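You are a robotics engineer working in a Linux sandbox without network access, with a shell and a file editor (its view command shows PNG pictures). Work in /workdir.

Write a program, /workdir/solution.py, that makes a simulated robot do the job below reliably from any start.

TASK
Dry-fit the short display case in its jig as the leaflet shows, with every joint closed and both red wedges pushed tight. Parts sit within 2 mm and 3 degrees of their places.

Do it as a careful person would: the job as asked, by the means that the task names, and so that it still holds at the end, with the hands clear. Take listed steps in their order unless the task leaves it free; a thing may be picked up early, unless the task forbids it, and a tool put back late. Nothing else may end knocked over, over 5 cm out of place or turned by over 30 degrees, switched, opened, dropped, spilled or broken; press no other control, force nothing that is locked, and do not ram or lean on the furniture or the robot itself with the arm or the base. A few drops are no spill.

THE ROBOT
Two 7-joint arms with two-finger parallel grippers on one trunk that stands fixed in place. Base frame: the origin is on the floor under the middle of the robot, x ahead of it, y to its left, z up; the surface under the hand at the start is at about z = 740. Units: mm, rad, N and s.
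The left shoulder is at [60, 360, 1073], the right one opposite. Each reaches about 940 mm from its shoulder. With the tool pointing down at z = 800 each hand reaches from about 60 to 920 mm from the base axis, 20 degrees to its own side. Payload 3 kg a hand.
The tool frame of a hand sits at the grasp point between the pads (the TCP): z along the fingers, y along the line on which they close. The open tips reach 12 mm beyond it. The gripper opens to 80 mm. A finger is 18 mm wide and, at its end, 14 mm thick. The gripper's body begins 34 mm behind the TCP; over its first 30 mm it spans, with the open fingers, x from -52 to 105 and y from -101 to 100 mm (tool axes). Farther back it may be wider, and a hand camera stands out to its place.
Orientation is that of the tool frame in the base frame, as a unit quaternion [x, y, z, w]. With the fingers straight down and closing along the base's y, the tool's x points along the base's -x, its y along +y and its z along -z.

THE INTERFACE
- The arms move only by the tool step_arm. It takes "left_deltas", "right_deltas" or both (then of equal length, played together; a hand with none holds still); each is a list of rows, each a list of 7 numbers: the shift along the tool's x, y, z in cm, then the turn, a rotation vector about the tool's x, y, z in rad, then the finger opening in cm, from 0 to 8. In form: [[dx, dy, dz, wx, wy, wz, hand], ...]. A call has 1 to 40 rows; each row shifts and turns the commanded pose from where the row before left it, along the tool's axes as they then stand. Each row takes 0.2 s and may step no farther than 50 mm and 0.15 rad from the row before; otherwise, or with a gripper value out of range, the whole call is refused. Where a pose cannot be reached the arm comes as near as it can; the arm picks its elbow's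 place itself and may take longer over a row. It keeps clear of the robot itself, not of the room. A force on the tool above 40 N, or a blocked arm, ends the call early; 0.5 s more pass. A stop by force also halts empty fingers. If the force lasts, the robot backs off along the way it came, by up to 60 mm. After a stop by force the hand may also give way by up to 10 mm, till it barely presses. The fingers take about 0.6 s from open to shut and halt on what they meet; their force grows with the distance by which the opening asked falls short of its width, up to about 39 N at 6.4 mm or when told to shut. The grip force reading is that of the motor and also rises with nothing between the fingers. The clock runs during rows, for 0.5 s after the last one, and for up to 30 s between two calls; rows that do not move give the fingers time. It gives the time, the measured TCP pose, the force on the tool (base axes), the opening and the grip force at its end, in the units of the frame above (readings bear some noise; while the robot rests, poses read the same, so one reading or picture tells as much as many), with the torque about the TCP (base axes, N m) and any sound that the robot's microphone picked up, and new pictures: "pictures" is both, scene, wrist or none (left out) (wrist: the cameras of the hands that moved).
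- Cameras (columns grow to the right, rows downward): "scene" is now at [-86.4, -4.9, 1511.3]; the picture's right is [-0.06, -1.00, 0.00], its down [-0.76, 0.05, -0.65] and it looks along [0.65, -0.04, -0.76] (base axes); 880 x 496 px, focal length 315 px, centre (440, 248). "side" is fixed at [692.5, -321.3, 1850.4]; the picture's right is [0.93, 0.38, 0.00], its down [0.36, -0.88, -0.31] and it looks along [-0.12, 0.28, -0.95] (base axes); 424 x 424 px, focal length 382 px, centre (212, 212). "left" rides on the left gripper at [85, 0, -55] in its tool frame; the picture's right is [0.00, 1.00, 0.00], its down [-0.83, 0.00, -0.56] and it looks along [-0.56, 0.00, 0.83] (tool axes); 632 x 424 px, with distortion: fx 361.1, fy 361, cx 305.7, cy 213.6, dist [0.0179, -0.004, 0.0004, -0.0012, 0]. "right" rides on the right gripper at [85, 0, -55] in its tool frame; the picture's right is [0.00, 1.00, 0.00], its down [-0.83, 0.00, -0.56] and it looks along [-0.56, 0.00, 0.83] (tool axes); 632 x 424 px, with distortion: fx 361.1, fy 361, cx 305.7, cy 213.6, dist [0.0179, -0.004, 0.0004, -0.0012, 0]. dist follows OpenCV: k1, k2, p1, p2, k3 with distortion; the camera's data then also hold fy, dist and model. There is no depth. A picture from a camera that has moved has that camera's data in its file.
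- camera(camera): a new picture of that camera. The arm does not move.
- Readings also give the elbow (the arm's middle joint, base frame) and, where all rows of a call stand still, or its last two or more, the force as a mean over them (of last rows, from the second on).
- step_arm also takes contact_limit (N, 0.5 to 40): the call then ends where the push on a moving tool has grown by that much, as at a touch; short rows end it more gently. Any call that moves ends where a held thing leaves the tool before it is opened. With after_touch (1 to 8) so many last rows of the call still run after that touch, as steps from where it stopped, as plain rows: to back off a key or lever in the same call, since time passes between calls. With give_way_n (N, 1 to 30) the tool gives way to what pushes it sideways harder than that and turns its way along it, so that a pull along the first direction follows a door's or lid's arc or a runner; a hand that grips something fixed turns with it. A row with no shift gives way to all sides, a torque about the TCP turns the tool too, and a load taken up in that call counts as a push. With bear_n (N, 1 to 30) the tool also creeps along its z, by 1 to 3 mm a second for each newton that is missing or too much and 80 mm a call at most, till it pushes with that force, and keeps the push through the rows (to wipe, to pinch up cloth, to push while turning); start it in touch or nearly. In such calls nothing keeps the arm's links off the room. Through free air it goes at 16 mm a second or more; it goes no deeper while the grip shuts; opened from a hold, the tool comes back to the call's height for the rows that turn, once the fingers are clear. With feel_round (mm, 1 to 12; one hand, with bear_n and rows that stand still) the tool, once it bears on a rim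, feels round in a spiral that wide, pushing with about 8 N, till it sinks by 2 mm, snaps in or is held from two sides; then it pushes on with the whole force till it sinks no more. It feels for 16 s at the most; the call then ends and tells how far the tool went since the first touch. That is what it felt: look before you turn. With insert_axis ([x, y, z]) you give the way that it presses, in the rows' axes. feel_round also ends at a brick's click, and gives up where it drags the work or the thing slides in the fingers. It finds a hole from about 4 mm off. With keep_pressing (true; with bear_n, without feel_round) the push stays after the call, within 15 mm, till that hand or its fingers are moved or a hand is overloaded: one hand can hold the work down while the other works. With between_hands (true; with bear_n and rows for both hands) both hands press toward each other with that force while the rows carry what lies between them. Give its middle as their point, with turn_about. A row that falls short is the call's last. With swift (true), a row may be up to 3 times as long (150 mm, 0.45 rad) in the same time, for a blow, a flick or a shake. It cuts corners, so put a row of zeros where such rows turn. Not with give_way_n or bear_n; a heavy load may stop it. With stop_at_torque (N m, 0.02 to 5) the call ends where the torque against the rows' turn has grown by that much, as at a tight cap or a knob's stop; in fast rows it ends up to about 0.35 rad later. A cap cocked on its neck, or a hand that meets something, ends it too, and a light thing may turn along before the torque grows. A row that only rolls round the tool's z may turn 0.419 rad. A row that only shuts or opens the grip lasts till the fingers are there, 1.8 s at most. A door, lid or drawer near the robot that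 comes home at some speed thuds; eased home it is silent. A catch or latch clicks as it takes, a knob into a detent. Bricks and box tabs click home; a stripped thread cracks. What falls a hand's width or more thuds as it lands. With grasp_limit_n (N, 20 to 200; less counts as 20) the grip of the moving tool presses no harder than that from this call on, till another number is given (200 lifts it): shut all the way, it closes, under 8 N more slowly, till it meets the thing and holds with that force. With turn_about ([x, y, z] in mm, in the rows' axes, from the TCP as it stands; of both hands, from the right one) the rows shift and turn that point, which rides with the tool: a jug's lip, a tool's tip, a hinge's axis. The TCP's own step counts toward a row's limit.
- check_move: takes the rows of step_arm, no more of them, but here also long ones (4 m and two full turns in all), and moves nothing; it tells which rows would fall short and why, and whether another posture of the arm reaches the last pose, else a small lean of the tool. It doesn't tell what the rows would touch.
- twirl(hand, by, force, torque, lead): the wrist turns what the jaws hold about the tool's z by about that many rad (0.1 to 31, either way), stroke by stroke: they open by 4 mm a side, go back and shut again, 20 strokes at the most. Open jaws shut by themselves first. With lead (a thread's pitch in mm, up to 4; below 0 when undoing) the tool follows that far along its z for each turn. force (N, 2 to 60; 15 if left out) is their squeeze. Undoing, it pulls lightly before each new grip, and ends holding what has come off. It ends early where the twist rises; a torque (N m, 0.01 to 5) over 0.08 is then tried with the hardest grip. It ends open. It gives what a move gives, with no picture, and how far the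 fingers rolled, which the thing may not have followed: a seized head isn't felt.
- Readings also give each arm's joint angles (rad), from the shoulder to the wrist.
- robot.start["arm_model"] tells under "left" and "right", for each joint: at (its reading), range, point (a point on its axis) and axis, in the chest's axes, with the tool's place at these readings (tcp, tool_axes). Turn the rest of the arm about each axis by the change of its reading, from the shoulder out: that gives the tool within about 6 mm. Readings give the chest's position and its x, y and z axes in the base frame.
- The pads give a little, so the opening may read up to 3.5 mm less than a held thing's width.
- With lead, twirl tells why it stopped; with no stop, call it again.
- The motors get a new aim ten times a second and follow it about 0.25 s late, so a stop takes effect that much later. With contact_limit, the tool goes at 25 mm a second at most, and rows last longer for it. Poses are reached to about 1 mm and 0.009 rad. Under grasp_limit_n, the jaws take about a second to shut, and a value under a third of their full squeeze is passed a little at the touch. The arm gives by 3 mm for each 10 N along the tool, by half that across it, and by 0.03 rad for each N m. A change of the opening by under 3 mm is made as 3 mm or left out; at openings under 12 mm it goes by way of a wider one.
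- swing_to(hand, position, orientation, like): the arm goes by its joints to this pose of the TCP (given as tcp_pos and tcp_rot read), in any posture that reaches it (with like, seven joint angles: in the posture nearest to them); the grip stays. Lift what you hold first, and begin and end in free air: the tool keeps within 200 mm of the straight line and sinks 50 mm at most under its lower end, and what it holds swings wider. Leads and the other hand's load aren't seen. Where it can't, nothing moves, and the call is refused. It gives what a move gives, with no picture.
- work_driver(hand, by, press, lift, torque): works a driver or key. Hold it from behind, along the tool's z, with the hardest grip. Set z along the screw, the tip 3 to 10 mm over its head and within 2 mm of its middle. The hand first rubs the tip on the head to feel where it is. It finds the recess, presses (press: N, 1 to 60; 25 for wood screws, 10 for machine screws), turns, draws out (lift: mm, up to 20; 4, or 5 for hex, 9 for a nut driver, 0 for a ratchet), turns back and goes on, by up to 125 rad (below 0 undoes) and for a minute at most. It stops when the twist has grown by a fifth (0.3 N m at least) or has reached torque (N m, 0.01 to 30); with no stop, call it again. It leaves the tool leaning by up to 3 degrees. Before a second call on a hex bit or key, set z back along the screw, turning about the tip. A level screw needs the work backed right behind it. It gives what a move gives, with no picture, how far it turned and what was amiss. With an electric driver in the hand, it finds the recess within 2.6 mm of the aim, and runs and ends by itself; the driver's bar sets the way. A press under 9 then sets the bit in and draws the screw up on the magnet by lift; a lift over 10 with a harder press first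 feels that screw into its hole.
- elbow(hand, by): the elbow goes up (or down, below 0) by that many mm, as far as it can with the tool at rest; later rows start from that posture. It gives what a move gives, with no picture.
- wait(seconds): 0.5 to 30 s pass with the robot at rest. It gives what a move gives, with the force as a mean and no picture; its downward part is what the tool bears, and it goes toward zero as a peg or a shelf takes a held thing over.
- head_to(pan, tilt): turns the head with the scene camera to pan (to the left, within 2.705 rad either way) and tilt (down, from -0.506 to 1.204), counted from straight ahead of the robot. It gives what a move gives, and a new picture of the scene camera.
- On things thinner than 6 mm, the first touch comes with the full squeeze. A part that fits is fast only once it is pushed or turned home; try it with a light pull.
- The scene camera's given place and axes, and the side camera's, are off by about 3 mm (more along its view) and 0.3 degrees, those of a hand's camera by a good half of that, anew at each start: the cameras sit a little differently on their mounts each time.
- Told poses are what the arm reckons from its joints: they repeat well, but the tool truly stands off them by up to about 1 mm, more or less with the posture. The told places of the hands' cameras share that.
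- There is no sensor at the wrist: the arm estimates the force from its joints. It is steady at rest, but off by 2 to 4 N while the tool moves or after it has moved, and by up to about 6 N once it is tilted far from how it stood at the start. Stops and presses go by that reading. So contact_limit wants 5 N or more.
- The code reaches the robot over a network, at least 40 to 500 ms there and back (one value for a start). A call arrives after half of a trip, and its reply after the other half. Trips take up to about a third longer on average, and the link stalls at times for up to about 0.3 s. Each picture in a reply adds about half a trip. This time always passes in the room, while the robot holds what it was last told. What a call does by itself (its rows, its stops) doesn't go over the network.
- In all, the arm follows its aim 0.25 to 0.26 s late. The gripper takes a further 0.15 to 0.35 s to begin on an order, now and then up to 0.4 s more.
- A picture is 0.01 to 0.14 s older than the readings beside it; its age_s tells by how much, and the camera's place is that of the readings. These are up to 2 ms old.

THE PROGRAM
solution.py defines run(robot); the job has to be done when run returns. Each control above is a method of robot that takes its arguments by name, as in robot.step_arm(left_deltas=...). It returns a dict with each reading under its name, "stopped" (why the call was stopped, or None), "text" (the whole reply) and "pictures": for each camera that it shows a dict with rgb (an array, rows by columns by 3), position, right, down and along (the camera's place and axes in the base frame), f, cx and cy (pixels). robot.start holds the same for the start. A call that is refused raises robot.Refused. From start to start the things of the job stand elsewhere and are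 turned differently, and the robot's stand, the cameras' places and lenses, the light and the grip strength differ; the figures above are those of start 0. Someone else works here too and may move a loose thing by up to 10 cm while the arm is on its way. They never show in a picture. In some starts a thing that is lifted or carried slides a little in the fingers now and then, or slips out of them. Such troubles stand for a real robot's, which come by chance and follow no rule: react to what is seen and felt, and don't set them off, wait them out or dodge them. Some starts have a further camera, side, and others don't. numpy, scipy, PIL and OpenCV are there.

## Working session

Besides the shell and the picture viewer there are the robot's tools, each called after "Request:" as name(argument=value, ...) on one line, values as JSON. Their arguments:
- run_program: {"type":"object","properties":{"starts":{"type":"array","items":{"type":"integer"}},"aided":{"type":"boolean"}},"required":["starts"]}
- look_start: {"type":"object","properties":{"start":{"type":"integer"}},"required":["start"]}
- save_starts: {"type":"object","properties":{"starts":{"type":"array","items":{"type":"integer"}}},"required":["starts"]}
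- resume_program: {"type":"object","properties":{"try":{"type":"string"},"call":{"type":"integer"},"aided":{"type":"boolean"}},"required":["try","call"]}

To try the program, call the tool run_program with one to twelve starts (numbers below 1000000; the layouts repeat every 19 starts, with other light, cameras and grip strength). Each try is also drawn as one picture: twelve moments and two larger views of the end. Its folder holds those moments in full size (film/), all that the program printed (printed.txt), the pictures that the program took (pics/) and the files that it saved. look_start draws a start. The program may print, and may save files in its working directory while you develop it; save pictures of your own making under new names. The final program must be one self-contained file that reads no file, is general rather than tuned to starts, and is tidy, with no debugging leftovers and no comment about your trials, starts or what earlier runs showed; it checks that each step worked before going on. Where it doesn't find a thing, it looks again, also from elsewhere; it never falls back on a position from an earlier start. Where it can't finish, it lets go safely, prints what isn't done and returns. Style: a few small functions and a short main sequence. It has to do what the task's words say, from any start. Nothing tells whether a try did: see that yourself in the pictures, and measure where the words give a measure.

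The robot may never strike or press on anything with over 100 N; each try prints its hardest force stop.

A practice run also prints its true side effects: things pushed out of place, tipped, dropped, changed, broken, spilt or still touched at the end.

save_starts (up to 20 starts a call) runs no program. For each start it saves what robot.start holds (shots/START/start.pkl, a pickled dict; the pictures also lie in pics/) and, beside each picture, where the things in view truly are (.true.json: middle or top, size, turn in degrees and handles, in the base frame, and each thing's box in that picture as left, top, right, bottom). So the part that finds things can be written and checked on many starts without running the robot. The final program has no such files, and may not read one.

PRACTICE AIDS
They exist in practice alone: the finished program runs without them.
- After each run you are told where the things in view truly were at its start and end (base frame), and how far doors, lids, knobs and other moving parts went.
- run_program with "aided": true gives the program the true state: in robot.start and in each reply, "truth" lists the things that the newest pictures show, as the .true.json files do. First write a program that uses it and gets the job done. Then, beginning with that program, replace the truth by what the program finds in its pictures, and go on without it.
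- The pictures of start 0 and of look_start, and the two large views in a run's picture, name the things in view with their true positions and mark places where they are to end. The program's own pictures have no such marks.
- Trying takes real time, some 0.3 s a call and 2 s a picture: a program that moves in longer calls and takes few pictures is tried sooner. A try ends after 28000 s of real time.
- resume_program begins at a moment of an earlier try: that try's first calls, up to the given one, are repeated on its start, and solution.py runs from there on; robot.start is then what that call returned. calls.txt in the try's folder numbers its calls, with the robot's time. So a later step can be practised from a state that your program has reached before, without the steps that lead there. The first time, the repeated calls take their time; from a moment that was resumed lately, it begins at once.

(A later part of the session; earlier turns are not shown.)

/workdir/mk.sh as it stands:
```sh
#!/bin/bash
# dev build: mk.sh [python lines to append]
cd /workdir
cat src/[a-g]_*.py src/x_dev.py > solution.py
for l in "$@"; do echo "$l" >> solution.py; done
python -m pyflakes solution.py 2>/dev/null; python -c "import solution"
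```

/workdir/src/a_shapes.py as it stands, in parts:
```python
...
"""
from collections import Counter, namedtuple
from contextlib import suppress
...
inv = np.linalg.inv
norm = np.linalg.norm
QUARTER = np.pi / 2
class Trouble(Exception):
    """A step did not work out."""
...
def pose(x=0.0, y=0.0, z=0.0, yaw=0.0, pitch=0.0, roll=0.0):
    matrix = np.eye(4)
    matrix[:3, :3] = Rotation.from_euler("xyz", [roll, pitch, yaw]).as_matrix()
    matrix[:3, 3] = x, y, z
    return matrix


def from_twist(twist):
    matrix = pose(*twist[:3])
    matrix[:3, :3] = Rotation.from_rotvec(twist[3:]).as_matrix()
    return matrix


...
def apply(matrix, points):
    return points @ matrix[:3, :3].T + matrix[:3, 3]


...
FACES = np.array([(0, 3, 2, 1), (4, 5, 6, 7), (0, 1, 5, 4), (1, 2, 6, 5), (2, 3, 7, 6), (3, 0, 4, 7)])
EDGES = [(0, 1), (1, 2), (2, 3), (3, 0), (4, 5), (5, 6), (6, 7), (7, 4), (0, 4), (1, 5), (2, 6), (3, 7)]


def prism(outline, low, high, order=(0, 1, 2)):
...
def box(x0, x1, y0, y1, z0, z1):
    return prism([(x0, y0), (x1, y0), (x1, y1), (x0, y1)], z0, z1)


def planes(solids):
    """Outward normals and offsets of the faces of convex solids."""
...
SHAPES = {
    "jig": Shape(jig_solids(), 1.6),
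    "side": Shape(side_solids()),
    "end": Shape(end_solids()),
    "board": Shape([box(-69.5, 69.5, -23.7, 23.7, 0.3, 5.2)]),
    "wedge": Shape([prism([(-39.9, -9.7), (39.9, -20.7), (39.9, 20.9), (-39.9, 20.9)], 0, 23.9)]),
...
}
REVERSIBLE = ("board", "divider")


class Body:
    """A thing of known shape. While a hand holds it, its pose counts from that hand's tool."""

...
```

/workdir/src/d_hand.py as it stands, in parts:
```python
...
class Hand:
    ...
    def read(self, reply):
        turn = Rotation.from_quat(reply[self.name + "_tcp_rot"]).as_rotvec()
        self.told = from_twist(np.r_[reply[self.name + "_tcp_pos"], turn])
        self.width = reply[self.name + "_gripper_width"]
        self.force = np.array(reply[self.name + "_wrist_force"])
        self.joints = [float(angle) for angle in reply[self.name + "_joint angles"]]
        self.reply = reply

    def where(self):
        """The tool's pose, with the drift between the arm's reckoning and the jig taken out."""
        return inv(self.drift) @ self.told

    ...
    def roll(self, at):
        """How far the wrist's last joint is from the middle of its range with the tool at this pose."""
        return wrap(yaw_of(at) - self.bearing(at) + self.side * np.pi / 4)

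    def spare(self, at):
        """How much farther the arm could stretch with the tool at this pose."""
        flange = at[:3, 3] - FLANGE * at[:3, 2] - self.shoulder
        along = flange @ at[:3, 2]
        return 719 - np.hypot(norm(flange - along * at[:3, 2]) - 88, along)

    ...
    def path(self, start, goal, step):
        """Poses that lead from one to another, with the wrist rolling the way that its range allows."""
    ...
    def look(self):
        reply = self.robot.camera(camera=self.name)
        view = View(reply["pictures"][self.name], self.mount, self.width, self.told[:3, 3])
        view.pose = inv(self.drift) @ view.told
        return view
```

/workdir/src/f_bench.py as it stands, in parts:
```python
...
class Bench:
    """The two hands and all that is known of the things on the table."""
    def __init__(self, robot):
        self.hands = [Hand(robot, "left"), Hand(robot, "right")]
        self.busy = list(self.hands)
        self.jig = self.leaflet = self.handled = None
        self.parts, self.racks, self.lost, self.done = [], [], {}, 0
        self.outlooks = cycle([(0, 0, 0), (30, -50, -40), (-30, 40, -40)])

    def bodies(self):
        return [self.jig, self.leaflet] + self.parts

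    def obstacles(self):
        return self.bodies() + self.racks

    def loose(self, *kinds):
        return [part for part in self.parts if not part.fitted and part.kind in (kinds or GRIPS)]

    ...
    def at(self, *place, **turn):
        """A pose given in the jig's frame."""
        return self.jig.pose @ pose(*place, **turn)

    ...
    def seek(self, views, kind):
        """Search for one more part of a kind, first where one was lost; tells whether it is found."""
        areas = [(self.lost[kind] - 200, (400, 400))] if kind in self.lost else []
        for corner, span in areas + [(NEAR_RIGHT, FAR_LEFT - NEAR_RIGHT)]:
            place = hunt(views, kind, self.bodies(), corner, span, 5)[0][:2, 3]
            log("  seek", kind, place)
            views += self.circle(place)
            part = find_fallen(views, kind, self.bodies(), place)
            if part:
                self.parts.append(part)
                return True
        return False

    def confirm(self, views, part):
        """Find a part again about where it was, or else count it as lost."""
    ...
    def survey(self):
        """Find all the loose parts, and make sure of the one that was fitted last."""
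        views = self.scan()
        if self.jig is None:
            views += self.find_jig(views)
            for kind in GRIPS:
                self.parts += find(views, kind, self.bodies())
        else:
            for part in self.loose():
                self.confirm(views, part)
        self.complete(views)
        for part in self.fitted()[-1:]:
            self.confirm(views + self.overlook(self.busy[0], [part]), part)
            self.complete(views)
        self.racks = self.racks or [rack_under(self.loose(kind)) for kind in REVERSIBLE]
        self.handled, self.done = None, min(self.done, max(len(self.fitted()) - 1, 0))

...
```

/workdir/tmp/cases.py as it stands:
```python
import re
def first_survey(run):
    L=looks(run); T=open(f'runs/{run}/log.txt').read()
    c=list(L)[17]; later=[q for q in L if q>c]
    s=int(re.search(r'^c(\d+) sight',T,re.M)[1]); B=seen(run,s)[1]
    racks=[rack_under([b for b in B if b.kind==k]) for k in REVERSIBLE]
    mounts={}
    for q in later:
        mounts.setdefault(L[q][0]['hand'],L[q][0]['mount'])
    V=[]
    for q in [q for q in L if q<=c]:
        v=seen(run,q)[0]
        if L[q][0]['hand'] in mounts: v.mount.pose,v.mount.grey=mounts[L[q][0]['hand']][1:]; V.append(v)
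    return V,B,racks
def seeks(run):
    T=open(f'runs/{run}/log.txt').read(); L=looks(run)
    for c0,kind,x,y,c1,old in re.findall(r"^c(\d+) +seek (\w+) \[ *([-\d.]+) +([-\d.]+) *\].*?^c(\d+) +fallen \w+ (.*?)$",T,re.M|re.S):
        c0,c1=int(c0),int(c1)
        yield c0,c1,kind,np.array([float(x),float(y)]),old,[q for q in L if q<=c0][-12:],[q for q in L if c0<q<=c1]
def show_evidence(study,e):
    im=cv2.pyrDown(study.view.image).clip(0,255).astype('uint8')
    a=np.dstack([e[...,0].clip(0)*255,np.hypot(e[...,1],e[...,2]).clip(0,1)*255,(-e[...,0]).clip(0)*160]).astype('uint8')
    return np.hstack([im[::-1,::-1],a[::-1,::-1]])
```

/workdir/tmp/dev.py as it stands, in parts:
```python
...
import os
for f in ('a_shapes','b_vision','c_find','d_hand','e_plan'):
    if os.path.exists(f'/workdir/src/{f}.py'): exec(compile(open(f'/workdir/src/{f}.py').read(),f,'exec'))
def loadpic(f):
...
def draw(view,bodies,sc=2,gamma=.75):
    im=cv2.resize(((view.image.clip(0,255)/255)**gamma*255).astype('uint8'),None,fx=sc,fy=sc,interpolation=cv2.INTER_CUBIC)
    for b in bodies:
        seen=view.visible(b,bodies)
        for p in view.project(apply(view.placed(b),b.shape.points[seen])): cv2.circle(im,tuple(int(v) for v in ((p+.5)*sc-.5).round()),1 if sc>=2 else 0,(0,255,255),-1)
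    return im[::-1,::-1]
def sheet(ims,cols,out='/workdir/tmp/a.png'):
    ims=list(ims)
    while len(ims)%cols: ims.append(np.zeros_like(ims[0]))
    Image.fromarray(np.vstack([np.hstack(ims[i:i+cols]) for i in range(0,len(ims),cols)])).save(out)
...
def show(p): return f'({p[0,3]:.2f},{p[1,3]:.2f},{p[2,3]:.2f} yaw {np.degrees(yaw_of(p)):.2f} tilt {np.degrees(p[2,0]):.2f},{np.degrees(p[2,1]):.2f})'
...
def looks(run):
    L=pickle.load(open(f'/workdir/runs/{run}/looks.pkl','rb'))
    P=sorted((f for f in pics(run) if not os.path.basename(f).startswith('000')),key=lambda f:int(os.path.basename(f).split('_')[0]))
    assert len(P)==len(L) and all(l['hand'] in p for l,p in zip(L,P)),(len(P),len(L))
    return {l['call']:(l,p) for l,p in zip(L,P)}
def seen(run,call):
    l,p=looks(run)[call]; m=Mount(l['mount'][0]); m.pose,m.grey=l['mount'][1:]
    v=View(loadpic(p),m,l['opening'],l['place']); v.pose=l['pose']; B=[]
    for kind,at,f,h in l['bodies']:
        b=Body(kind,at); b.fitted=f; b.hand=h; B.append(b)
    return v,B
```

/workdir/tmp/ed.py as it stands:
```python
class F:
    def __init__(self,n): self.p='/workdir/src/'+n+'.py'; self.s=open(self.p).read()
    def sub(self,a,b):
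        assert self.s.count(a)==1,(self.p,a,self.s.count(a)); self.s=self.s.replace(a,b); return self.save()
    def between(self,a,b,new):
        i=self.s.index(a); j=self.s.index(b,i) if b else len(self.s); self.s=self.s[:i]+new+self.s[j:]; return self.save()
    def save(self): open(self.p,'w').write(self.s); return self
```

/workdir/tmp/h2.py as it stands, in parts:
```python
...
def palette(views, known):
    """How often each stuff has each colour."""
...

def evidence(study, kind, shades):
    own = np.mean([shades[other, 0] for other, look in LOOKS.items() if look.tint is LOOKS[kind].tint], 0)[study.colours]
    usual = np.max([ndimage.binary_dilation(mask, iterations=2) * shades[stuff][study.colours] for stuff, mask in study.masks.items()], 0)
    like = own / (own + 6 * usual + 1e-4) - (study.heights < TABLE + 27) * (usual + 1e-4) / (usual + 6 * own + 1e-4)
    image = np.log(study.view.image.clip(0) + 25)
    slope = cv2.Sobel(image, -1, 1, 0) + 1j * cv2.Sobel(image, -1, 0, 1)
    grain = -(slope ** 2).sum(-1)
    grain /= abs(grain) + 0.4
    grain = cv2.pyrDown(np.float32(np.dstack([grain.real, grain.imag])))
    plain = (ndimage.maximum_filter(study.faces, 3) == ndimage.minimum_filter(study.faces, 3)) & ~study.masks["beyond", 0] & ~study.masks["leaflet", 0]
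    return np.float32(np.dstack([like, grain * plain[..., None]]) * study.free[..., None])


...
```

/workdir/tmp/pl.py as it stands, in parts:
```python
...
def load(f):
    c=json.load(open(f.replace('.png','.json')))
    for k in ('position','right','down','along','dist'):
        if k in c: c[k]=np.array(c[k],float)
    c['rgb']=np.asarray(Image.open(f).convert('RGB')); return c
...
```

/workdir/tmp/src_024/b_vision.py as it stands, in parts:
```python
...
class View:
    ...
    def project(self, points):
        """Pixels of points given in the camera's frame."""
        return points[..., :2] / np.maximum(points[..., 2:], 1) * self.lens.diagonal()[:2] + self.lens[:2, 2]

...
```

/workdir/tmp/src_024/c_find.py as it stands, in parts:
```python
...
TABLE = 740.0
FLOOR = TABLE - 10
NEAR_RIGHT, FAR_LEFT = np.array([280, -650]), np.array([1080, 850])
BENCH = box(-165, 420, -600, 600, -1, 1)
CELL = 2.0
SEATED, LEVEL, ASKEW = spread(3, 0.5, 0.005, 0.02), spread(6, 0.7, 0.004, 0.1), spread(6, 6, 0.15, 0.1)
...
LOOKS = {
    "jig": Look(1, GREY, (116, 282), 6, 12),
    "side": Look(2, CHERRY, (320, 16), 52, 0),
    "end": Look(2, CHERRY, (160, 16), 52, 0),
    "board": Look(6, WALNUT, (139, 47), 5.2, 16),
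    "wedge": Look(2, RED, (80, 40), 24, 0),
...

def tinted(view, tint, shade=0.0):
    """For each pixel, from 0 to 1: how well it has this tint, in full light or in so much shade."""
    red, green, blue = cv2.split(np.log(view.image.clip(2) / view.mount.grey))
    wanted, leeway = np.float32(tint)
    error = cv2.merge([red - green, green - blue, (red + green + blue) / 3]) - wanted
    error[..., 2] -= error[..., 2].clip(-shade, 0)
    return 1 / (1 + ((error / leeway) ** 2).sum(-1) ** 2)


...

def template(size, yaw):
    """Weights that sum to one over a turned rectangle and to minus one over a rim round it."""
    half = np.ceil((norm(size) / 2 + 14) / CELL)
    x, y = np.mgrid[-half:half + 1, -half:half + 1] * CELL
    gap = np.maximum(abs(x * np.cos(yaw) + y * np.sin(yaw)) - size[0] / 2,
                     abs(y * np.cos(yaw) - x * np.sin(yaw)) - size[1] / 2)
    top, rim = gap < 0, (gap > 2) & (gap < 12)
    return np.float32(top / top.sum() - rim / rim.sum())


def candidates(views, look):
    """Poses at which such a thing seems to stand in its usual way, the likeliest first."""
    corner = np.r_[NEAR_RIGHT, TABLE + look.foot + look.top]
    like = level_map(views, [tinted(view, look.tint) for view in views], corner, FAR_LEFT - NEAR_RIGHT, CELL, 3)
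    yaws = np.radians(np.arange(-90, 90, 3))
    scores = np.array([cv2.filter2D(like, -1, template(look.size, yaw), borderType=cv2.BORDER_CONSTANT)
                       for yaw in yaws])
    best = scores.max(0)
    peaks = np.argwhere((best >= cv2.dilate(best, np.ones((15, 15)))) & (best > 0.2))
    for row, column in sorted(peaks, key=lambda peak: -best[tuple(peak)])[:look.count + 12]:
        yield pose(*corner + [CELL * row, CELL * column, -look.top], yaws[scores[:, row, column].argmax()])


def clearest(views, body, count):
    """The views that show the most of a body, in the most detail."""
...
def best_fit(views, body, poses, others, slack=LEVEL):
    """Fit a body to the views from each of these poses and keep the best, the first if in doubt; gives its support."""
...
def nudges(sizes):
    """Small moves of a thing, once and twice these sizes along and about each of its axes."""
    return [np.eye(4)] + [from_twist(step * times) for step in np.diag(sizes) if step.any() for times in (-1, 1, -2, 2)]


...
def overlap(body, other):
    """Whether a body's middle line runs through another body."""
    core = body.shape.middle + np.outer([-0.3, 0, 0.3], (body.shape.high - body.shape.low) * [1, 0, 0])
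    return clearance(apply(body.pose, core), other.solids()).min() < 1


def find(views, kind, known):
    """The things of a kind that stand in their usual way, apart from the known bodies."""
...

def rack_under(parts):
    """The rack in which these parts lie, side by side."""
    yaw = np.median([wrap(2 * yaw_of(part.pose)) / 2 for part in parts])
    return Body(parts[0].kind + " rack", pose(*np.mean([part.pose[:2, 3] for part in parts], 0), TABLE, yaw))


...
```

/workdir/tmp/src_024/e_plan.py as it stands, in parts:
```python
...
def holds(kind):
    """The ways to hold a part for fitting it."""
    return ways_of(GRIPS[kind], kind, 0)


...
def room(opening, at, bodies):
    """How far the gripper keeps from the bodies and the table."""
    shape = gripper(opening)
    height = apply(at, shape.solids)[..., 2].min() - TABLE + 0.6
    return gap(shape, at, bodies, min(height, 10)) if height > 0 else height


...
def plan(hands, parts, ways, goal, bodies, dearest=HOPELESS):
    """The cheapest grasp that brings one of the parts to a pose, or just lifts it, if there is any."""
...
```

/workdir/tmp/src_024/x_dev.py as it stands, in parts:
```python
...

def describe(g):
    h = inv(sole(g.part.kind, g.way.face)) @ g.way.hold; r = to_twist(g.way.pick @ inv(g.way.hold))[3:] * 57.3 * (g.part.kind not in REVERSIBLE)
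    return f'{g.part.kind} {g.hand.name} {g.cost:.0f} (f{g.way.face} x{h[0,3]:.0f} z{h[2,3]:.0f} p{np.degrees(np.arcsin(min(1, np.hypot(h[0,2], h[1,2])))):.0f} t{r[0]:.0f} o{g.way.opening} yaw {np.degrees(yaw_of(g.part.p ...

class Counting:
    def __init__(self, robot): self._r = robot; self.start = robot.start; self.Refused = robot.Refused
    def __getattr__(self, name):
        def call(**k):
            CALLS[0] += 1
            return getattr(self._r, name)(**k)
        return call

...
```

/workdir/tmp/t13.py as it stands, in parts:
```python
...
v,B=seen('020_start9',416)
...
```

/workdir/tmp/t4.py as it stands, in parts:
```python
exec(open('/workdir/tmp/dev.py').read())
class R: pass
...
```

View /workdir/tmp/a.png

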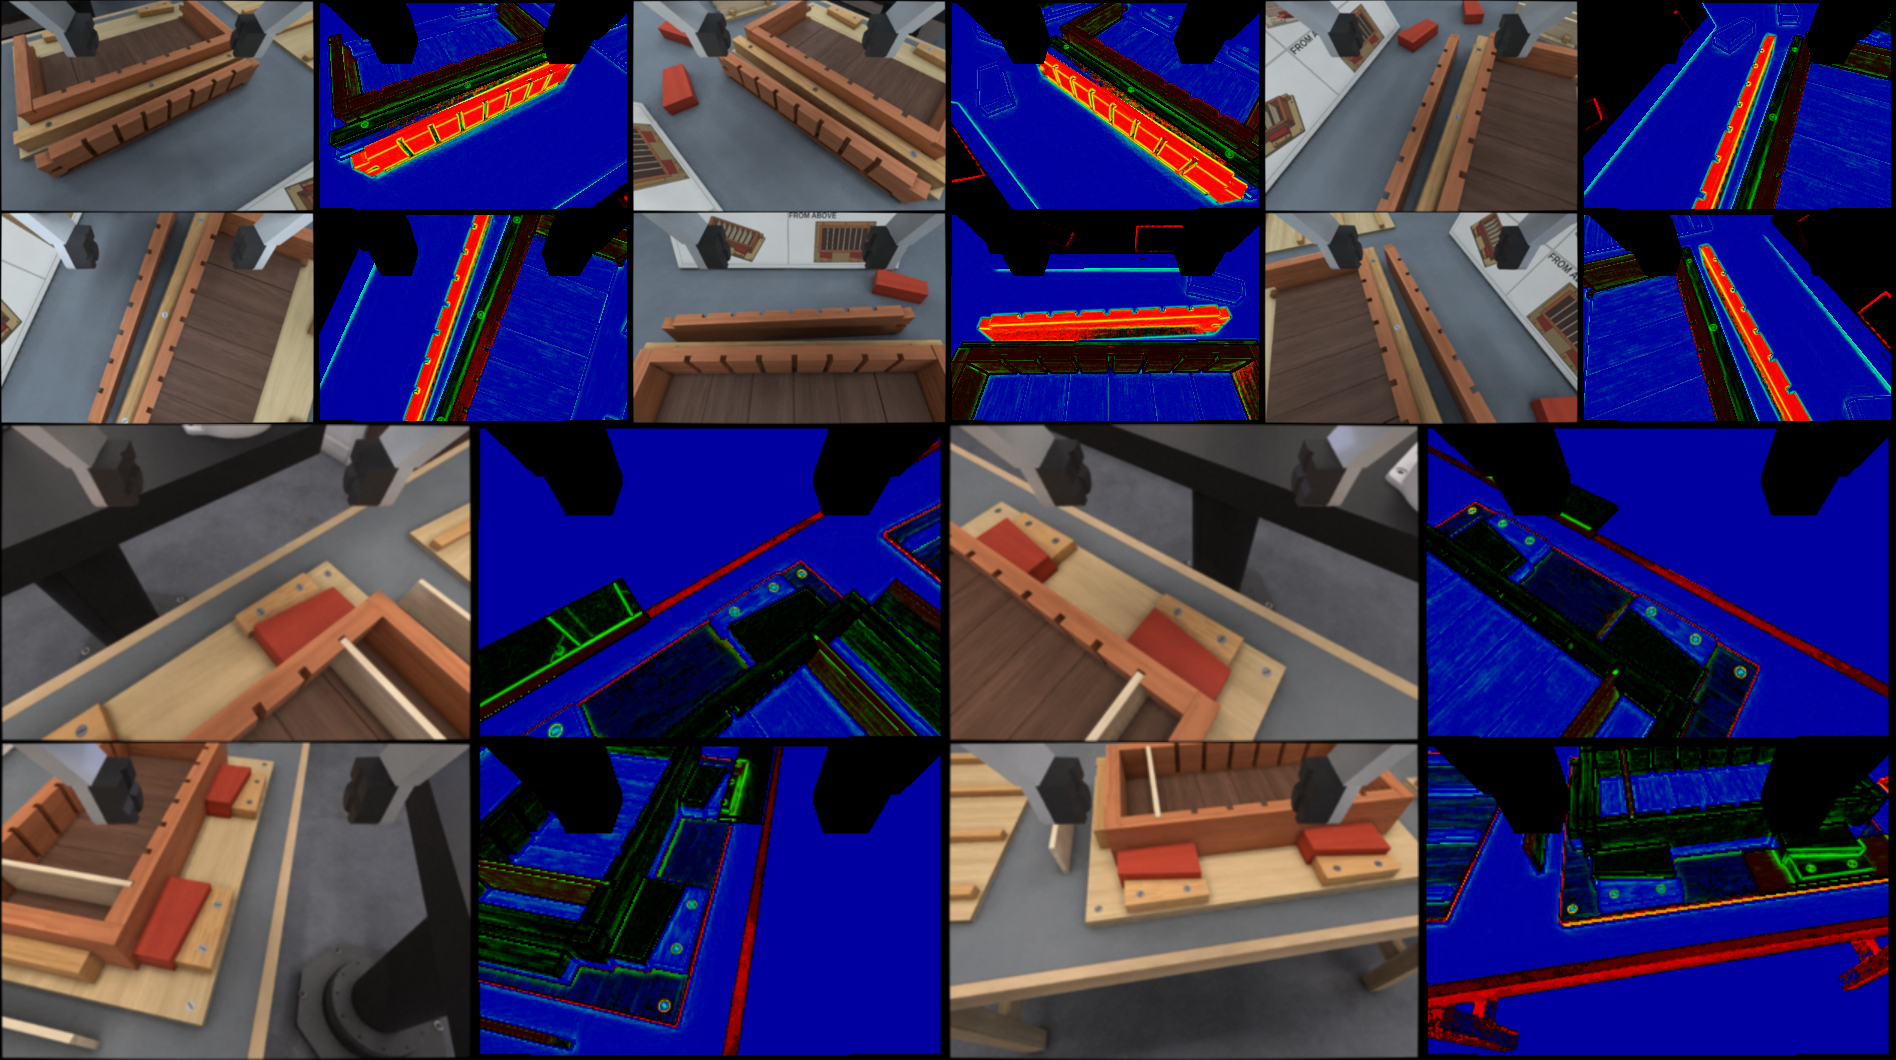

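```bash
cd /workdir; cat > tmp/e2.py <<'EOF'
import sys; sys.path.insert(0,'tmp')
from ed import F
c=F('c_find')
c.between("def evidence(","def rack_under(","")
c.sub("FLOOR = TABLE - 10\n","")
c.sub("BENCH = box(-165, 420, -600, 600, -1, 1)","BENCH = box(-165, 420, -600, 600, -40, -12)")
c.between("def tinted(","def template(",'''def tints(view):
    red, green, blue = cv2.split(np.log(view.image.clip(2) / view.mount.grey))
    return cv2.merge([red - green, green - blue, (red + green + blue) / 3])


def tinted(view, tint):
    """For each pixel, from 0 to 1: how well it has this tint."""
    wanted, leeway = np.float32(tint)
    return 1 / (1 + (((tints(view) - wanted) / leeway) ** 2).sum(-1) ** 2)


def level_map(views, tint, corner):
    """How well a level plane over the table has a tint in the views, with rows along x and columns along y."""
    shape = tuple(int(length / CELL) for length in FAR_LEFT - NEAR_RIGHT)
    total, count = np.zeros((2, *shape), np.float32)
    for view in views:
        warp = view.lens @ (inv(view.camera()) @ pose(*corner))[:3, [1, 0, 3]] * [CELL, CELL, 1]
        like, shown = (cv2.warpPerspective(np.float32(image), warp, shape[::-1], flags=cv2.WARP_INVERSE_MAP | 1)
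                       for image in (tinted(view, tint), view.free))
        depth = np.add.outer(warp[2, 1] * np.arange(shape[0]), warp[2, 0] * np.arange(shape[1])) + warp[2, 2]
        weight = shown * (depth > 50) * (300 / depth.clip(50)) ** 3
        total += weight * like
        count += weight
    return total / np.maximum(count, 1e-6)


''')
c.sub("level_map(views, [tinted(view, look.tint) for view in views], corner, FAR_LEFT - NEAR_RIGHT, CELL, 3)","level_map(views, look.tint, corner)")
open('src/c_hunt.py','w').write('''

# ---------------------------------------------------------------- finding a part that has fallen

TINT_BINS, TINT_LOW, TINT_STEP = (64, 64, 14), np.array([-0.4, -0.5, -2.2]), np.array([0.03, 0.025, 0.25])

# The stages of the random search: its stride, its rounds, the trials for each pose and the poses kept.
STAGES = (12, 1, 1, 1000), (12, 10, 2, 300), (6, 10, 4, 100), (3, 12, 10, 30), (1.5, 12, 20, 30)


def cast(origins, rays, solids):
    """For each ray: the number of the first face that it meets, counted through all solids, and how far along."""
    faces, lengths = np.full(len(rays), -1), np.full(len(rays), 1e4, np.float32)
    for number, (normals, offsets) in enumerate(zip(*map(np.float32, planes(solids)))):
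        closing = normals @ rays.T + 1e-9
        crossing = (offsets[:, None] - normals @ origins.T) / closing
        entries = np.where(closing < 0, crossing, 0)
        entry = entries.max(0)
        met = (entry < np.where(closing > 0, crossing, np.inf).min(0)) & (entry < lengths)
        faces[met], lengths[met] = 6 * number + entries[:, met].argmax(0), entry[met]
    return faces, lengths


def scenery(known):
    """The solids of the table and the known bodies, and a name for the stuff of each; the last is for all else."""
    solids = [apply(known[0].pose, BENCH)] + [solid for body in known for solid in body.solids()]
    stuffs = [f"jig {number}" if body.kind == "jig" else body.kind
              for body in known for number in range(len(body.shape.solids))]
    return np.array(solids), ["table", *stuffs, "beyond"]


class Study:
    """A view at half its size, with the faces and stuffs that it should show."""

    def __init__(self, view, known):
        solids, stuffs = scenery(known)
        self.view, self.free, camera = view, view.free[::2, ::2], np.float32(view.camera())
        rows, columns = 2 * np.indices(self.free.shape)
        rays = np.c_[columns.ravel(), rows.ravel(), np.ones(rows.size)] @ (camera[:3, :3] @ inv(view.lens)).T
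        faces, lengths = cast(camera[None, :3, 3], np.float32(rays), solids)
        self.faces, self.heights = faces.reshape(rows.shape), (camera[2, 3] + lengths * rays[:, 2]).reshape(rows.shape)
        self.masks = {stuff: (np.array(stuffs) == stuff)[self.faces // 6] for stuff in set(stuffs)}
        bins = (cv2.pyrDown(tints(view)) - TINT_LOW) / TINT_STEP
        self.bins = np.ravel_multi_index(bins.astype(int).transpose(2, 0, 1), TINT_BINS, "clip")

    def evidence(self, kind, palette):
        """For each pixel, from -1 to 1: how much its tint speaks for one more part of this kind.

        What stands tall may hide that part, and so never speaks against it.
        """
        own = np.mean([palette[other] for other in LOOKS if LOOKS[other].tint is LOOKS[kind].tint], 0)[self.bins]
        usual = 1e-4 + np.max([ndimage.binary_dilation(mask, iterations=2) * palette[stuff][self.bins]
                               for stuff, mask in self.masks.items()], 0)
        return self.free * (own / (own + 6 * usual) - (self.heights < TABLE + 27) * usual / (usual + 6 * own))

    def stray_edges(self):
        """The edges that no known thing accounts for, as vectors at twice their angle."""
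        image = np.log(self.view.image.clip(0) + 25)
        edges = -((cv2.Sobel(image, -1, 1, 0) + 1j * cv2.Sobel(image, -1, 0, 1)) ** 2).sum(-1)
        edges /= abs(edges) + 0.4
        plain = ndimage.maximum_filter(self.faces, 3) == ndimage.minimum_filter(self.faces, 3)
        plain &= self.free & ~self.masks["beyond"] & ~self.masks["leaflet"]
        return cv2.pyrDown(np.dstack([edges.real, edges.imag])) * plain[..., None]


def palette_of(views, known):
    """How often each stuff has each tint."""
    counts = defaultdict(lambda: np.zeros(TINT_BINS))
    for study in (Study(view, known) for view in views):
        for stuff, mask in study.masks.items():
            np.add.at(counts[stuff].reshape(-1), study.bins[ndimage.binary_erosion(mask & study.free, iterations=2)], 1)
    return defaultdict(lambda: np.zeros(np.prod(TINT_BINS)), {
        stuff: ndimage.gaussian_filter(count / max(count.sum(), 1), (0.8, 0.8, 1.2)).ravel()
        for stuff, count in counts.items()})


def blurred(layers, width):
    """Evidence and edges, blurred; the wood's grain is taken out of the edges."""
    near, wide = (cv2.GaussianBlur(layers, (0, 0), sigma) for sigma in (width, 2 * width + 2))
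    return np.dstack([near[..., 0], (near - wide)[..., 1:] * 5 * (width + 1)])


def lattice(half, stride):
    """Weights of a span's two ends for points along it: the ends themselves, and others well within."""
    first = min((stride + 2) / half / 4, 0.25)
    shares = np.r_[0, np.linspace(first, 1 - first, max(int(half / (stride / 2 + 3)), 2)), 1]
    return np.float32(np.c_[1 - shares, shares])


def merit(view, layers, half, stride, places, turns):
    """How well boxes of this half size cover the evidence in a view with their near faces, and follow its edges."""
    camera, total = np.float32(inv(view.camera())), 0
    middles, axes = apply(camera, np.float32(places)), camera[:3, :3] @ np.float32(turns)
    axes *= -np.sign(middles[:, None] @ axes) * half
    for facing, across in enumerate(([1, 2], [0, 2], [0, 1])):
        corners = (middles + axes[..., facing])[:, None] + QUADRANTS @ axes[..., across].swapaxes(1, 2)
        pixels, (u, v) = np.float32(view.project(corners) / 2), (lattice(length, stride) for length in half[across])
        values = cv2.remap(layers, np.kron(u, v) @ pixels, None, cv2.INTER_LINEAR).reshape(-1, len(u), len(v), 3)
        a, b, c, d = pixels.view(np.complex64)[..., 0].T
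        areas = abs((np.c_[c - a, d - b, c - a, d - b] * np.c_[b - a, b - a, d - c, d - c].conj()).imag)
        score = (areas @ np.kron(u[1:-1], v[1:-1]).T * values[:, 1:-1, 1:-1, 0].reshape(len(places), -1)).mean(1)
        for border, span in zip((values[:, 0], values[:, -1], values[:, :, 0], values[:, :, -1]),
                                (b - a, d - c, c - a, d - b)):
            score += (span ** 2 / (abs(span) + 1) * (border[:, 1:-1].mean(1) @ [0, 1, -1j])).real
        total += score * (corners[..., 2].min(1) > 30) * ((corners[:, 0] * axes[..., facing]).sum(1) < 0)
    return total


def scattered(half, known, corner, span, random, count=12000):
    """Random places and turns of a box that lies on the things in an area, half of them flat."""
    angles = random.uniform(-1, 1, (count, 3)) * [np.pi, 0.5, np.pi]
    angles[::2, :2] = (angles[::2, :2] / QUARTER).round() * QUARTER
    turns = Rotation.from_euler("xyz", angles).as_matrix()
    places = np.c_[corner + random.uniform(0, 1, (count, 2)) * span, np.full(count, TABLE + 100)]
    depths = cast(places, np.tile([0.0, 0, -1], (count, 1)), scenery(known)[0])[1]
    places[:, 2] += abs(turns[:, 2]) @ half - depths.clip(0, 100)
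    return places, turns


def hunt(views, kind, known, palette, corner, span):
    """A few poses of its middle in which a part, however it lies, best bears out the views: a random search."""
    half, random = np.float32(SHAPES[kind].high - SHAPES[kind].low) / 2, np.random.default_rng()
    layers = [np.float32(np.dstack([study.evidence(kind, palette), study.stray_edges()]))
              for study in (Study(view, known) for view in views)]
    places, turns = scattered(half, known, corner, span, random)
    radii = half[[[1, 2], [0, 2], [0, 1]]].max(1)
    for stride, rounds, trials, kept in STAGES:
        fields, count = [blurred(layer, stride / 3) for layer in layers], len(places)
        for _ in range(rounds):
            steps = stride * random.normal(size=(trials * count, 6)) * random.lognormal(-0.7, 1, (trials * count, 1))
            steps[random.uniform(size=steps.shape) < 0.5] = steps[:count] = 0
            places, turns = np.tile(places, (trials, 1)), np.tile(turns, (trials, 1, 1))
            places += (turns @ steps[:, :3, None])[..., 0]
            turns = turns @ Rotation.from_rotvec(steps[:, 3:] / radii).as_matrix()
            scores = sum(merit(view, field, half, stride, places, turns) for view, field in zip(views, fields))
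            scores[places[:, 2] - abs(turns[:, 2]) @ half < TABLE - 4] = -np.inf
            best = scores.reshape(trials, count).argmax(0) * count + np.arange(count)
            places, turns, scores = places[best], turns[best], scores[best]
        best = np.argsort(-scores)[:kept]
        places, turns = places[best], turns[best]
    log("  hunted", kind, places[0], round(scores.max()))
    poses = []
    for place, turn in zip(places, turns):
        if all(norm(place - at[:3, 3]) + 25 * norm(abs(turn.T @ at[:3, :3]) - np.eye(3)) > 6 for at in poses):
            poses.append(from_twist(np.r_[place, Rotation.from_matrix(turn).as_rotvec()]))
    return poses[:4]


def find_fallen(views, kind, known, palette, middle):
    """A part that lies about where its middle has this pose; None if the views do not bear one out."""
    foot = pose(*-SHAPES[kind].middle)
    body = Body(kind, middle @ foot)
    near, others, score = clearest(views, body, 7), [other for other in known if "rack" not in other.kind], 0
    poses = hunt(near, kind, known, palette, middle[:2, 3] - 100, (200, 200))
    poses += [poses[0] @ pose(x) for x in np.linspace(-1, 1, 12) * SHAPES[kind].high[0] / 5]
    flips = [np.eye(4), pose(yaw=np.pi), pose(pitch=np.pi), pose(roll=np.pi)][:FLIPS[kind]]
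    poses = [at @ flip for at, flip in product(poses, flips)]
    for _ in range(6):
        last, score = score, best_fit(near, body, [at @ foot for at in poses], others, ASKEW)
        if score < last + 0.01:
            break
        poses = [body.pose @ inv(foot) @ change for change in flips + nudges((5, 4, 4, 0.2, 0.05, 0.05))[1:]]
    if FLIPS[kind] < 4 and body.pose[2, 2] < 0:
        body.pose = body.pose @ inv(foot) @ pose(pitch=np.pi) @ foot
    log("  fallen", kind, show(body.pose), round(score, 2))
    return body if score > 0.72 and not any(overlap(body, other) for other in others) else None
''')
a=F('a_shapes')
a.sub("import Counter, namedtuple","import Counter, defaultdict, namedtuple")
a.sub('REVERSIBLE = ("board", "divider")\n','''REVERSIBLE = ("board", "divider")

# In how many ways, end for end or upside down, a part can fill the same box and look different.
FLIPS = {"side": 4, "end": 2, "board": 1, "wedge": 4, "divider": 1}
''')
a.sub("(2, 6), (3, 7)]\n","(2, 6), (3, 7)]\nQUADRANTS = np.float32([(-1, -1), (-1, 1), (1, -1), (1, 1)])\n")
b=F('f_bench')
b.sub("self.jig = self.leaflet = self.handled = None","self.jig = self.leaflet = self.palette = self.handled = None")
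b.between("            place = hunt(views","            if part:\n",'''            middle = hunt(views, kind, self.obstacles(), self.palette, corner, span)[0]
            log("  seek", kind, middle[:2, 3])
            views += self.circle(middle[:2, 3])
            part = find_fallen(views, kind, self.obstacles(), self.palette, middle)
''')
b.sub('''                self.parts += find(views, kind, self.bodies())
''','''                self.parts += find(views, kind, self.bodies())
            self.racks = [rack_under(self.loose(kind)) for kind in REVERSIBLE if self.loose(kind)]
            self.palette = palette_of(views, self.obstacles())
''')
b.sub("        self.racks = self.racks or [rack_under(self.loose(kind)) for kind in REVERSIBLE]\n","")
EOF
python tmp/e2.py; sed -i "s/'c_find','d_hand'/'c_find','c_hunt','d_hand'/" tmp/dev.py; ./mk.sh
sed -i "s/if L\[q\]\[0\]\['hand'\] in mounts:/if L[q][0]['hand'] in mounts and mounts[L[q][0]['hand']][2] is not None:/" tmp/cases.py
cat > tmp/t27.py <<'EOF'
for f in ('dev','cases'): exec(open(f'/workdir/tmp/{f}.py').read())
OUT=[]
def log(*a): OUT.append(a)
ims=[]
for arg in sys.argv[1:]:
    run,_,only=arg.partition(':'); done=[]; shades=None
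    for c0,c1,kind,p,old,scan,circle in seeks(run):
        if only and str(c1) not in only.split(','): continue
        if not circle or not only and (any(k==kind and norm(q-p)<60 for k,q in done) or len(done)>3): continue
        done.append((kind,p))
        if shades is None: V,B,racks=first_survey(run); shades=palette_of(V,B+racks)
        known=seen(run,circle[-1])[1]; V=[seen(run,q)[0] for q in scan]; C=[seen(run,q)[0] for q in circle]; t=time.time()
        if sum(b.kind==kind for b in known)>=LOOKS[kind].count or any(v.mount.grey is None for v in V): continue
        OUT.clear(); P1=hunt(V,kind,known+racks,shades,NEAR_RIGHT,FAR_LEFT-NEAR_RIGHT); t1=time.time()-t; foot=pose(*-SHAPES[kind].middle)
        b=find_fallen(V+C,kind,known+racks,shades,P1[0]); t2=time.time()-t-t1
        print(run[:3],run[9:],c1,kind,'was',old[-5:].strip(') '),'now',OUT[-1][-1],OUT[-1][2],OUT[0][3],OUT[1][3],*([round(norm((b.pose@inv(foot))[:3,3]-o[2])) for o in OUT[:2]] if b else ['NONE']),round(t1),round(t2),'s',flush=True)
        if only and b: ims+=[draw(v,[b],1) for v in clearest(V+C,b,3)]
if ims: sheet(ims,3)
EOF
export OMP_NUM_THREADS=1; (python tmp/t27.py $(ls runs | grep -E "^023" | tail -9) > tmp/o1.txt 2>&1 &) ; timeout 560 python tmp/t27.py 024_start34:85,297 024_start35:318,464 024_start40:322,767 024_start43:321 022_start0:280,400 023_start20:86 023_start21:302 023_start22:671
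```

```text
024 34 85 side was 0.44 now 0.93 (412.10,-37.14,746.04 yaw -84.59 tilt 0.05,-44.73) 11585 37620 6 2 17 54 s
024 34 297 side was 0.7 now 0.88 (733.89,142.44,739.96 yaw -89.98 tilt 0.02,-0.03) 12396 25711 4 1 21 55 s
024 35 318 side was 0.95 now 0.95 (670.88,162.12,740.03 yaw 90.59 tilt -0.04,-0.23) 14094 30184 7 6 20 83 s
024 35 464 side was 0.47 now 0.95 (670.86,164.93,740.14 yaw 92.76 tilt -0.05,-0.31) 12997 30497 3 5 35 94 s
024 40 322 side was 0.48 now 0.96 (770.13,61.27,740.51 yaw 91.15 tilt 0.09,-0.31) 8396 28899 32 3 26 68 s
```

```bash
cd /workdir; python - <<'EOF'
import sys; sys.path.insert(0,'tmp')
from ed import F
c=F('c_hunt')
c.sub("    poses += [poses[0] @ pose(x) for x in np.linspace(-1, 1, 12) * SHAPES[kind].high[0] / 5]\n","    poses += [poses[0] @ pose(x) for x in (-5, 5)]\n")
c.sub("best_fit(near, body, [at @ foot","best_fit(near[:5], body, [at @ foot")
c.sub("if score < last + 0.01:","if score < last + 0.01 or score > 0.93:")
c.sub("return poses[:4]","return poses[:3]")
EOF
export OMP_NUM_THREADS=1; timeout 570 python tmp/t27.py 024_start34:85 024_start40:767 024_start43:321 022_start0:280,400 023_start20:86 023_start21:302 023_start22:671; cat tmp/o1.txt
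```

```text
024 34 85 side was 0.44 now 0.93 (412.09,-37.17,746.05 yaw -84.60 tilt 0.06,-44.76) 11858 37663 8 1 19 29 s
024 40 767 wedge was 0.75 now 0.9 (910.65,-171.91,740.34 yaw -52.67 tilt -0.30,1.09) 1801 6431 5 4 12 13 s
024 43 321 side was 0.97 now 0.97 (718.36,64.30,739.79 yaw 92.50 tilt -0.00,-0.13) 13054 30824 19 1 15 14 s
022 0 280 divider was 0.64 now 0.81 (888.62,362.63,742.88 yaw -44.42 tilt 0.07,57.19) 1238 9932 26 2 11 8 s
022 0 400 side was 0.37 now 0.93 (753.55,-257.33,748.00 yaw -68.81 tilt 0.04,-57.30) 11326 38903 2 2 14 23 s
023 20 86 side was 0.74 now 0.89 (608.77,56.77,751.63 yaw -90.27 tilt 0.02,-0.63) 10895 26855 16 2 15 19 s
023 21 302 end was 0.81 now 0.78 (610.63,212.10,751.84 yaw -0.40 tilt -0.20,-0.08) 4842 15783 5 2 13 23 s
023 22 671 wedge was 0.97 now 0.97 (453.47,62.69,773.17 yaw -64.15 tilt 9.35,53.54) 1776 8658 9 1 11 7 s
023 23 126 end was 0.9 now 0.91 (515.39,237.16,740.34 yaw 0.24 tilt -0.23,-0.01) 5668 19439 2 1 14 19 s
023 23 246 board was 0.0 now 0.93 (525.74,95.43,758.39 yaw 179.87 tilt -0.27,-0.09) 9830 24241 1 1 14 21 s
023 24 470 end was 0.67 now 0.69 (565.72,285.38,740.30 yaw -0.20 tilt -0.10,-0.09) 5739 12080 NONE 15 33 s
023 25 105 end was 0.93 now 0.92 (509.64,43.31,757.78 yaw -98.88 tilt -0.05,-0.06) 3190 21458 12 0 13 25 s
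023 25 343 board was 0.0 now 0.9 (522.33,-7.67,760.34 yaw 176.80 tilt 0.35,-6.78) 6354 19237 4 1 12 16 s
023 26 164 board was 0.93 now 0.94 (474.70,215.71,763.07 yaw 0.67 tilt 0.18,-0.06) 2011 11153 30 0 16 25 s
023 27 86 side was 0.94 now 0.95 (599.10,93.40,748.06 yaw 29.74 tilt -0.21,-57.30) 17481 34956 27 2 34 92 s
023 28 106 end was 0.91 now 0.9 (585.95,-221.67,753.19 yaw -0.08 tilt 3.82,-56.55) 7833 23529 7 1 20 29 s
023 28 243 board was 0.93 now 0.9 (668.77,201.72,760.42 yaw -179.17 tilt 0.10,49.36) 2663 11369 25 0 18 30 s
023 29 209 board was 0.0 now 0.92 (570.54,85.02,757.95 yaw 179.61 tilt 0.04,-0.23) 8191 23899 1 1 20 26 s
023 30 88 side was 0.92 now 0.84 (659.14,56.46,751.61 yaw -89.71 tilt -0.10,-0.06) 14617 25627 6 2 26 62 s
023 31 208 board was 0.0 now 0.99 (620.70,85.34,757.59 yaw 0.56 tilt 0.06,0.06) 9959 21751 1 1 11 13 s
```

```bash
cd /workdir; cat > tmp/e3.py <<'EOF'
import sys; sys.path.insert(0,'tmp')
from ed import F
c=F('c_hunt')
c.sub("def scattered(half, known, corner, span, random, count=12000):\n    \"\"\"Random places and turns of a box that lies on the things in an area, half of them flat.\"\"\"","def scattered(half, known, areas, random, count=16000):\n    \"\"\"Random places and turns of a box that lies on the things in these areas, half of them flat.\"\"\"")
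c.sub("    places = np.c_[corner + random.uniform(0, 1, (count, 2)) * span, np.full(count, TABLE + 100)]","    places = np.c_[random.uniform(*random.choice(areas, count).swapaxes(0, 1)), np.full(count, TABLE + 100)]")
c.sub("def hunt(views, kind, known, palette, corner, span):","def hunt(views, kind, known, palette, areas):")
c.sub("scattered(half, known, corner, span, random)\n","scattered(half, known, areas, random)\n")
c.sub("middle[:2, 3] - 100, (200, 200))","[middle[:2, 3] + [[-100], [100]]])")
c.sub("score > 0.72 and","score > 0.65 and")
b=F('f_bench')
b.between("    def seek(","    def confirm(",'''    def seek(self, views, kind):
        """Search for one more part of a kind, most of all where one was lost, and look at it from all round."""
        areas = [(NEAR_RIGHT, FAR_LEFT)] + ([self.lost[kind] + [[-150], [150]]] if kind in self.lost else [])
        middle = hunt(views, kind, self.obstacles(), self.palette, areas)[0]
        log("  seek", kind, middle[:2, 3])
        part = find_fallen(views + self.circle(middle[:2, 3]), kind, self.obstacles(), self.palette, middle)
        if part is None:
            raise Trouble(f"one {kind} was not found")
        self.parts.append(part)

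''')
b.sub('''                if not self.seek(views, kind):
                    raise Trouble(f"one {kind} was not found")
''','''                self.seek(views, kind)
''')
EOF
python tmp/e3.py; sed -i "s/shades,NEAR_RIGHT,FAR_LEFT-NEAR_RIGHT)/shades,[(NEAR_RIGHT,FAR_LEFT),p+[[-150],[150]]])/" tmp/t27.py; ./mk.sh; grep -E "TROUBLE|relocate|rescue|==" runs/024_start40/log.txt | tail -12 | cut -c1-160; cat tmp/t4.py
cat > tmp/fake.py <<'EOF'
exec(open('/workdir/tmp/dev.py').read()); exec(open('/workdir/tmp/cases.py').read())
for f in ('f_bench','g_steps'): exec(compile(open(f'/workdir/src/{f}.py').read(),f,'exec'))
s=open('/workdir/src/x_dev.py').read(); exec(s[s.index('def describe'):s.index('class Counting')])
class R:
    def __init__(self,s): self.start=pickle.load(open(f'/workdir/shots/{s%19}/start.pkl','rb'))
def bench_at(run,call=None):
    b=Bench(R(int(run.split('start')[1]))); L=looks(run); B=seen(run,call or list(L)[-1])[1]
    b.jig,b.leaflet,b.parts=B[0],B[1],B[2:]; b.racks=first_survey(run)[2]
    return b
EOF
cat > tmp/t30.py <<'EOF'
exec(open('/workdir/tmp/fake.py').read())
b=bench_at('024_start40',767)
w=Body('wedge',pose(910.65,-171.91,740.34,np.radians(-52.67))); b.parts.append(w)
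print(show(b.jig.pose),show(b.leaflet.pose),[(p.kind,show(p.pose)) for p in b.loose('wedge')], b.hands[1].shoulder)
print(plan(b.hands,[w],holds('wedge'),None,b.obstacles()))
oth=[x for x in b.obstacles() if x is not w]
r=[(h.spare(w.pose@y.pick).round(),round(np.degrees(h.roll(w.pose@y.pick))),round(room(y.opening,w.pose@y.pick,oth),1),round(y.cost)) for h in b.hands[1:] for y in holds('wedge')]
print(sorted([x for x in r if x[2]>0 and abs(x[1])<155],reverse=True)[:8]); print(sorted([x for x in r if x[0]>6 and abs(x[1])<155],key=lambda x:-x[2])[:8])
EOF
python tmp/t30.py | cut -c1-600
```

```text
c556 == 11 the wedges t = 1322.3
c556 TROUBLE the wedge cannot be gripped []
c599 == 11 the wedges t = 1431.2
c599 TROUBLE the wedge cannot be gripped []
c642 == 11 the wedges t = 1540.5
c642 TROUBLE the wedge cannot be gripped []
c685 == 11 the wedges t = 1654.0
c685 TROUBLE the wedge cannot be gripped []
c728 == 11 the wedges t = 1774.3
c728 TROUBLE the wedge cannot be gripped []
c771 == 11 the wedges t = 1891.0
c771 TROUBLE the wedge cannot be gripped []
exec(open('/workdir/tmp/dev.py').read())
class R: pass
Q=QUARTER
def d(g):
    h=inv(GRIPS[g.part.kind].line)@g.way.hold; r=to_twist(g.way.pick@inv(g.way.hold))[3:]*57.3
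    return f'{g.part.kind[0]}{g.hand.name[0].upper()}{g.cost:.0f}'+(f'(x{h[0,3]:.0f} z{h[2,3]:.0f} p{np.degrees(np.arcsin(np.hypot(h[0,2],h[1,2]))):.0f} t{r[0]:.0f} w{r[2]:.0f})' if g.part.kind!='board' and g.cost>44 else '')
for s in map(int,sys.argv[1:]):
    r=R(); r.start=pickle.load(open(f'/workdir/shots/{s}/start.pkl','rb')); hands=[Hand(r,'left'),Hand(r,'right')]
    W=[Body(k,p) for k,p in pickle.load(open(f'tmp/world{s}.pkl','rb'))]; J=W[0].pose
    W+=[rack_under([b for b in W if b.kind==k]) for k in REVERSIBLE]
    area=apply(J,box(-185,420,-600,600,0,0))
    steps=[('side',pose(69.5,-3,0,-Q)),('end',pose(-27,150.5))]+[('board',pose(-18 if k else -13,120-48*k-(33 if k==0 else 1.5),6)) for k in range(6)]+[('end',pose(-27,-153.8,0,2*Q)),('side',pose(-97,0,0,Q)),('wedge',pose(-136,20,0,-Q)),('wedge',pose(-102,-176,0,-Q))]+[('divider',pose(0,y,11.5)) for y in HOUSINGS[::-1]]
    out=[]; t=time.time(); nw=0
    def do(g):
        out.append('MOVE['+d(g)+' by %.0f,%.0f,%.0f]'%(*(g.goal-g.part.pose)[:2,3],np.degrees(wrap(yaw_of(g.goal)-yaw_of(g.part.pose))))); g.part.pose=g.goal
    later=[Body('side',J@pose(72,0,0,-Q),True),Body('end',J@pose(0,152),True),Body('end',J@pose(0,-152),True)]
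    S=[b for b in W if b.kind=='side']; near=J@steps[9][1]; far=J@steps[0][1]
    def worth(o):
        a,b=o; rest=[o for o in W if o is not a and o.kind!='end']+later
        return price(plan(hands,[a],holds('side'),far,W))+1.5*price(plan(hands,[b],holds('side'),near,rest))
    first=min(permutations(S),key=worth)[0]
    for k,(kind,goal) in enumerate(steps):
        goal=J@goal; parts=[b for b in W if b.kind==kind and not b.fitted] if k else [first]
        for _ in range(3):
            g=plan(hands,parts,holds(kind),goal,W)
            if price(g)<DEAR: break
            m=rearrangement(hands,parts,goal,W+later,area)
            if price(m)>=price(g): break
            do(m)
        if g is None: out.append(f'{kind} NONE'); p=parts[0]
        else:
            p=g.part
            if kind not in REVERSIBLE or g.cost>44: out.append(d(g))
        p.pose=goal; p.fitted=True
        if kind=='board': p.pose=J@pose(1,120-48*(k-2),6)
        if kind=='end': p.pose=J@pose(27)@inv(J)@p.pose
        if k==9: p.pose=J@pose(-72,0,0,Q)
        if kind=='wedge': p.pose=J@pose(-100.9,(115,-85)[nw],0,-Q); nw+=1
    print(s,' '.join(out),round(time.time()-t),flush=True)
(639.98,60.16,752.16 yaw -0.02 tilt 0.01,0.02) (882.56,161.39,740.77 yaw 2.84 tilt 0.10,0.21) [('wedge', '(910.65,-171.91,740.34 yaw -52.67 tilt -0.00,0.00)')] [  60.  -360.  1072.9]
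Grasp(hand=<__main__.Hand object at 0x7fb161d24e10>, part=<__main__.Body object at 0x7fb1618ad640>, way=Way(hold=array([[  0.87,  -0.07,   0.5 , -17.96],
       [ -0.06,  -1.  ,  -0.03,   4.06],
       [  0.5 ,  -0.  ,  -0.87,  23.  ],
       [  0.  ,   0.  ,   0.  ,   1.  ]]), pick=array([[  0.83,   0.41,   0.38, -17.45],
       [  0.27,  -0.89,   0.37,   2.96],
       [  0.49,  -0.21,  -0.85,  26.54],
       [  0.  ,   0.  ,   0.  ,   1.  ]]), face=0, width=38, opening=69, cost=np.float64(124.33274122871835)), goal=None, cost=np.float64(151.16597719792532))
[(np.float64(9.0), 93, np.float64(2.5), 124), (np.float64(4.0), 94, np.float64(2.5), 117), (np.float64(2.0), 93, np.float64(4.9), 118), (np.float64(1.0), 93, np.float64(3.5), 112), (np.float64(-2.0), 96, np.float64(2.5), 124), (np.float64(-2.0), 93, np.float64(3.1), 107), (np.float64(-2.0), -87, np.float64(2.6), 107), (np.float64(-3.0), 94, np.float64(7.1), 111)]
[(np.float64(9.0), 93, np.float64(2.5), 124), (np.float64(9.0), -87, np.float64(-15.7), 124)]
```

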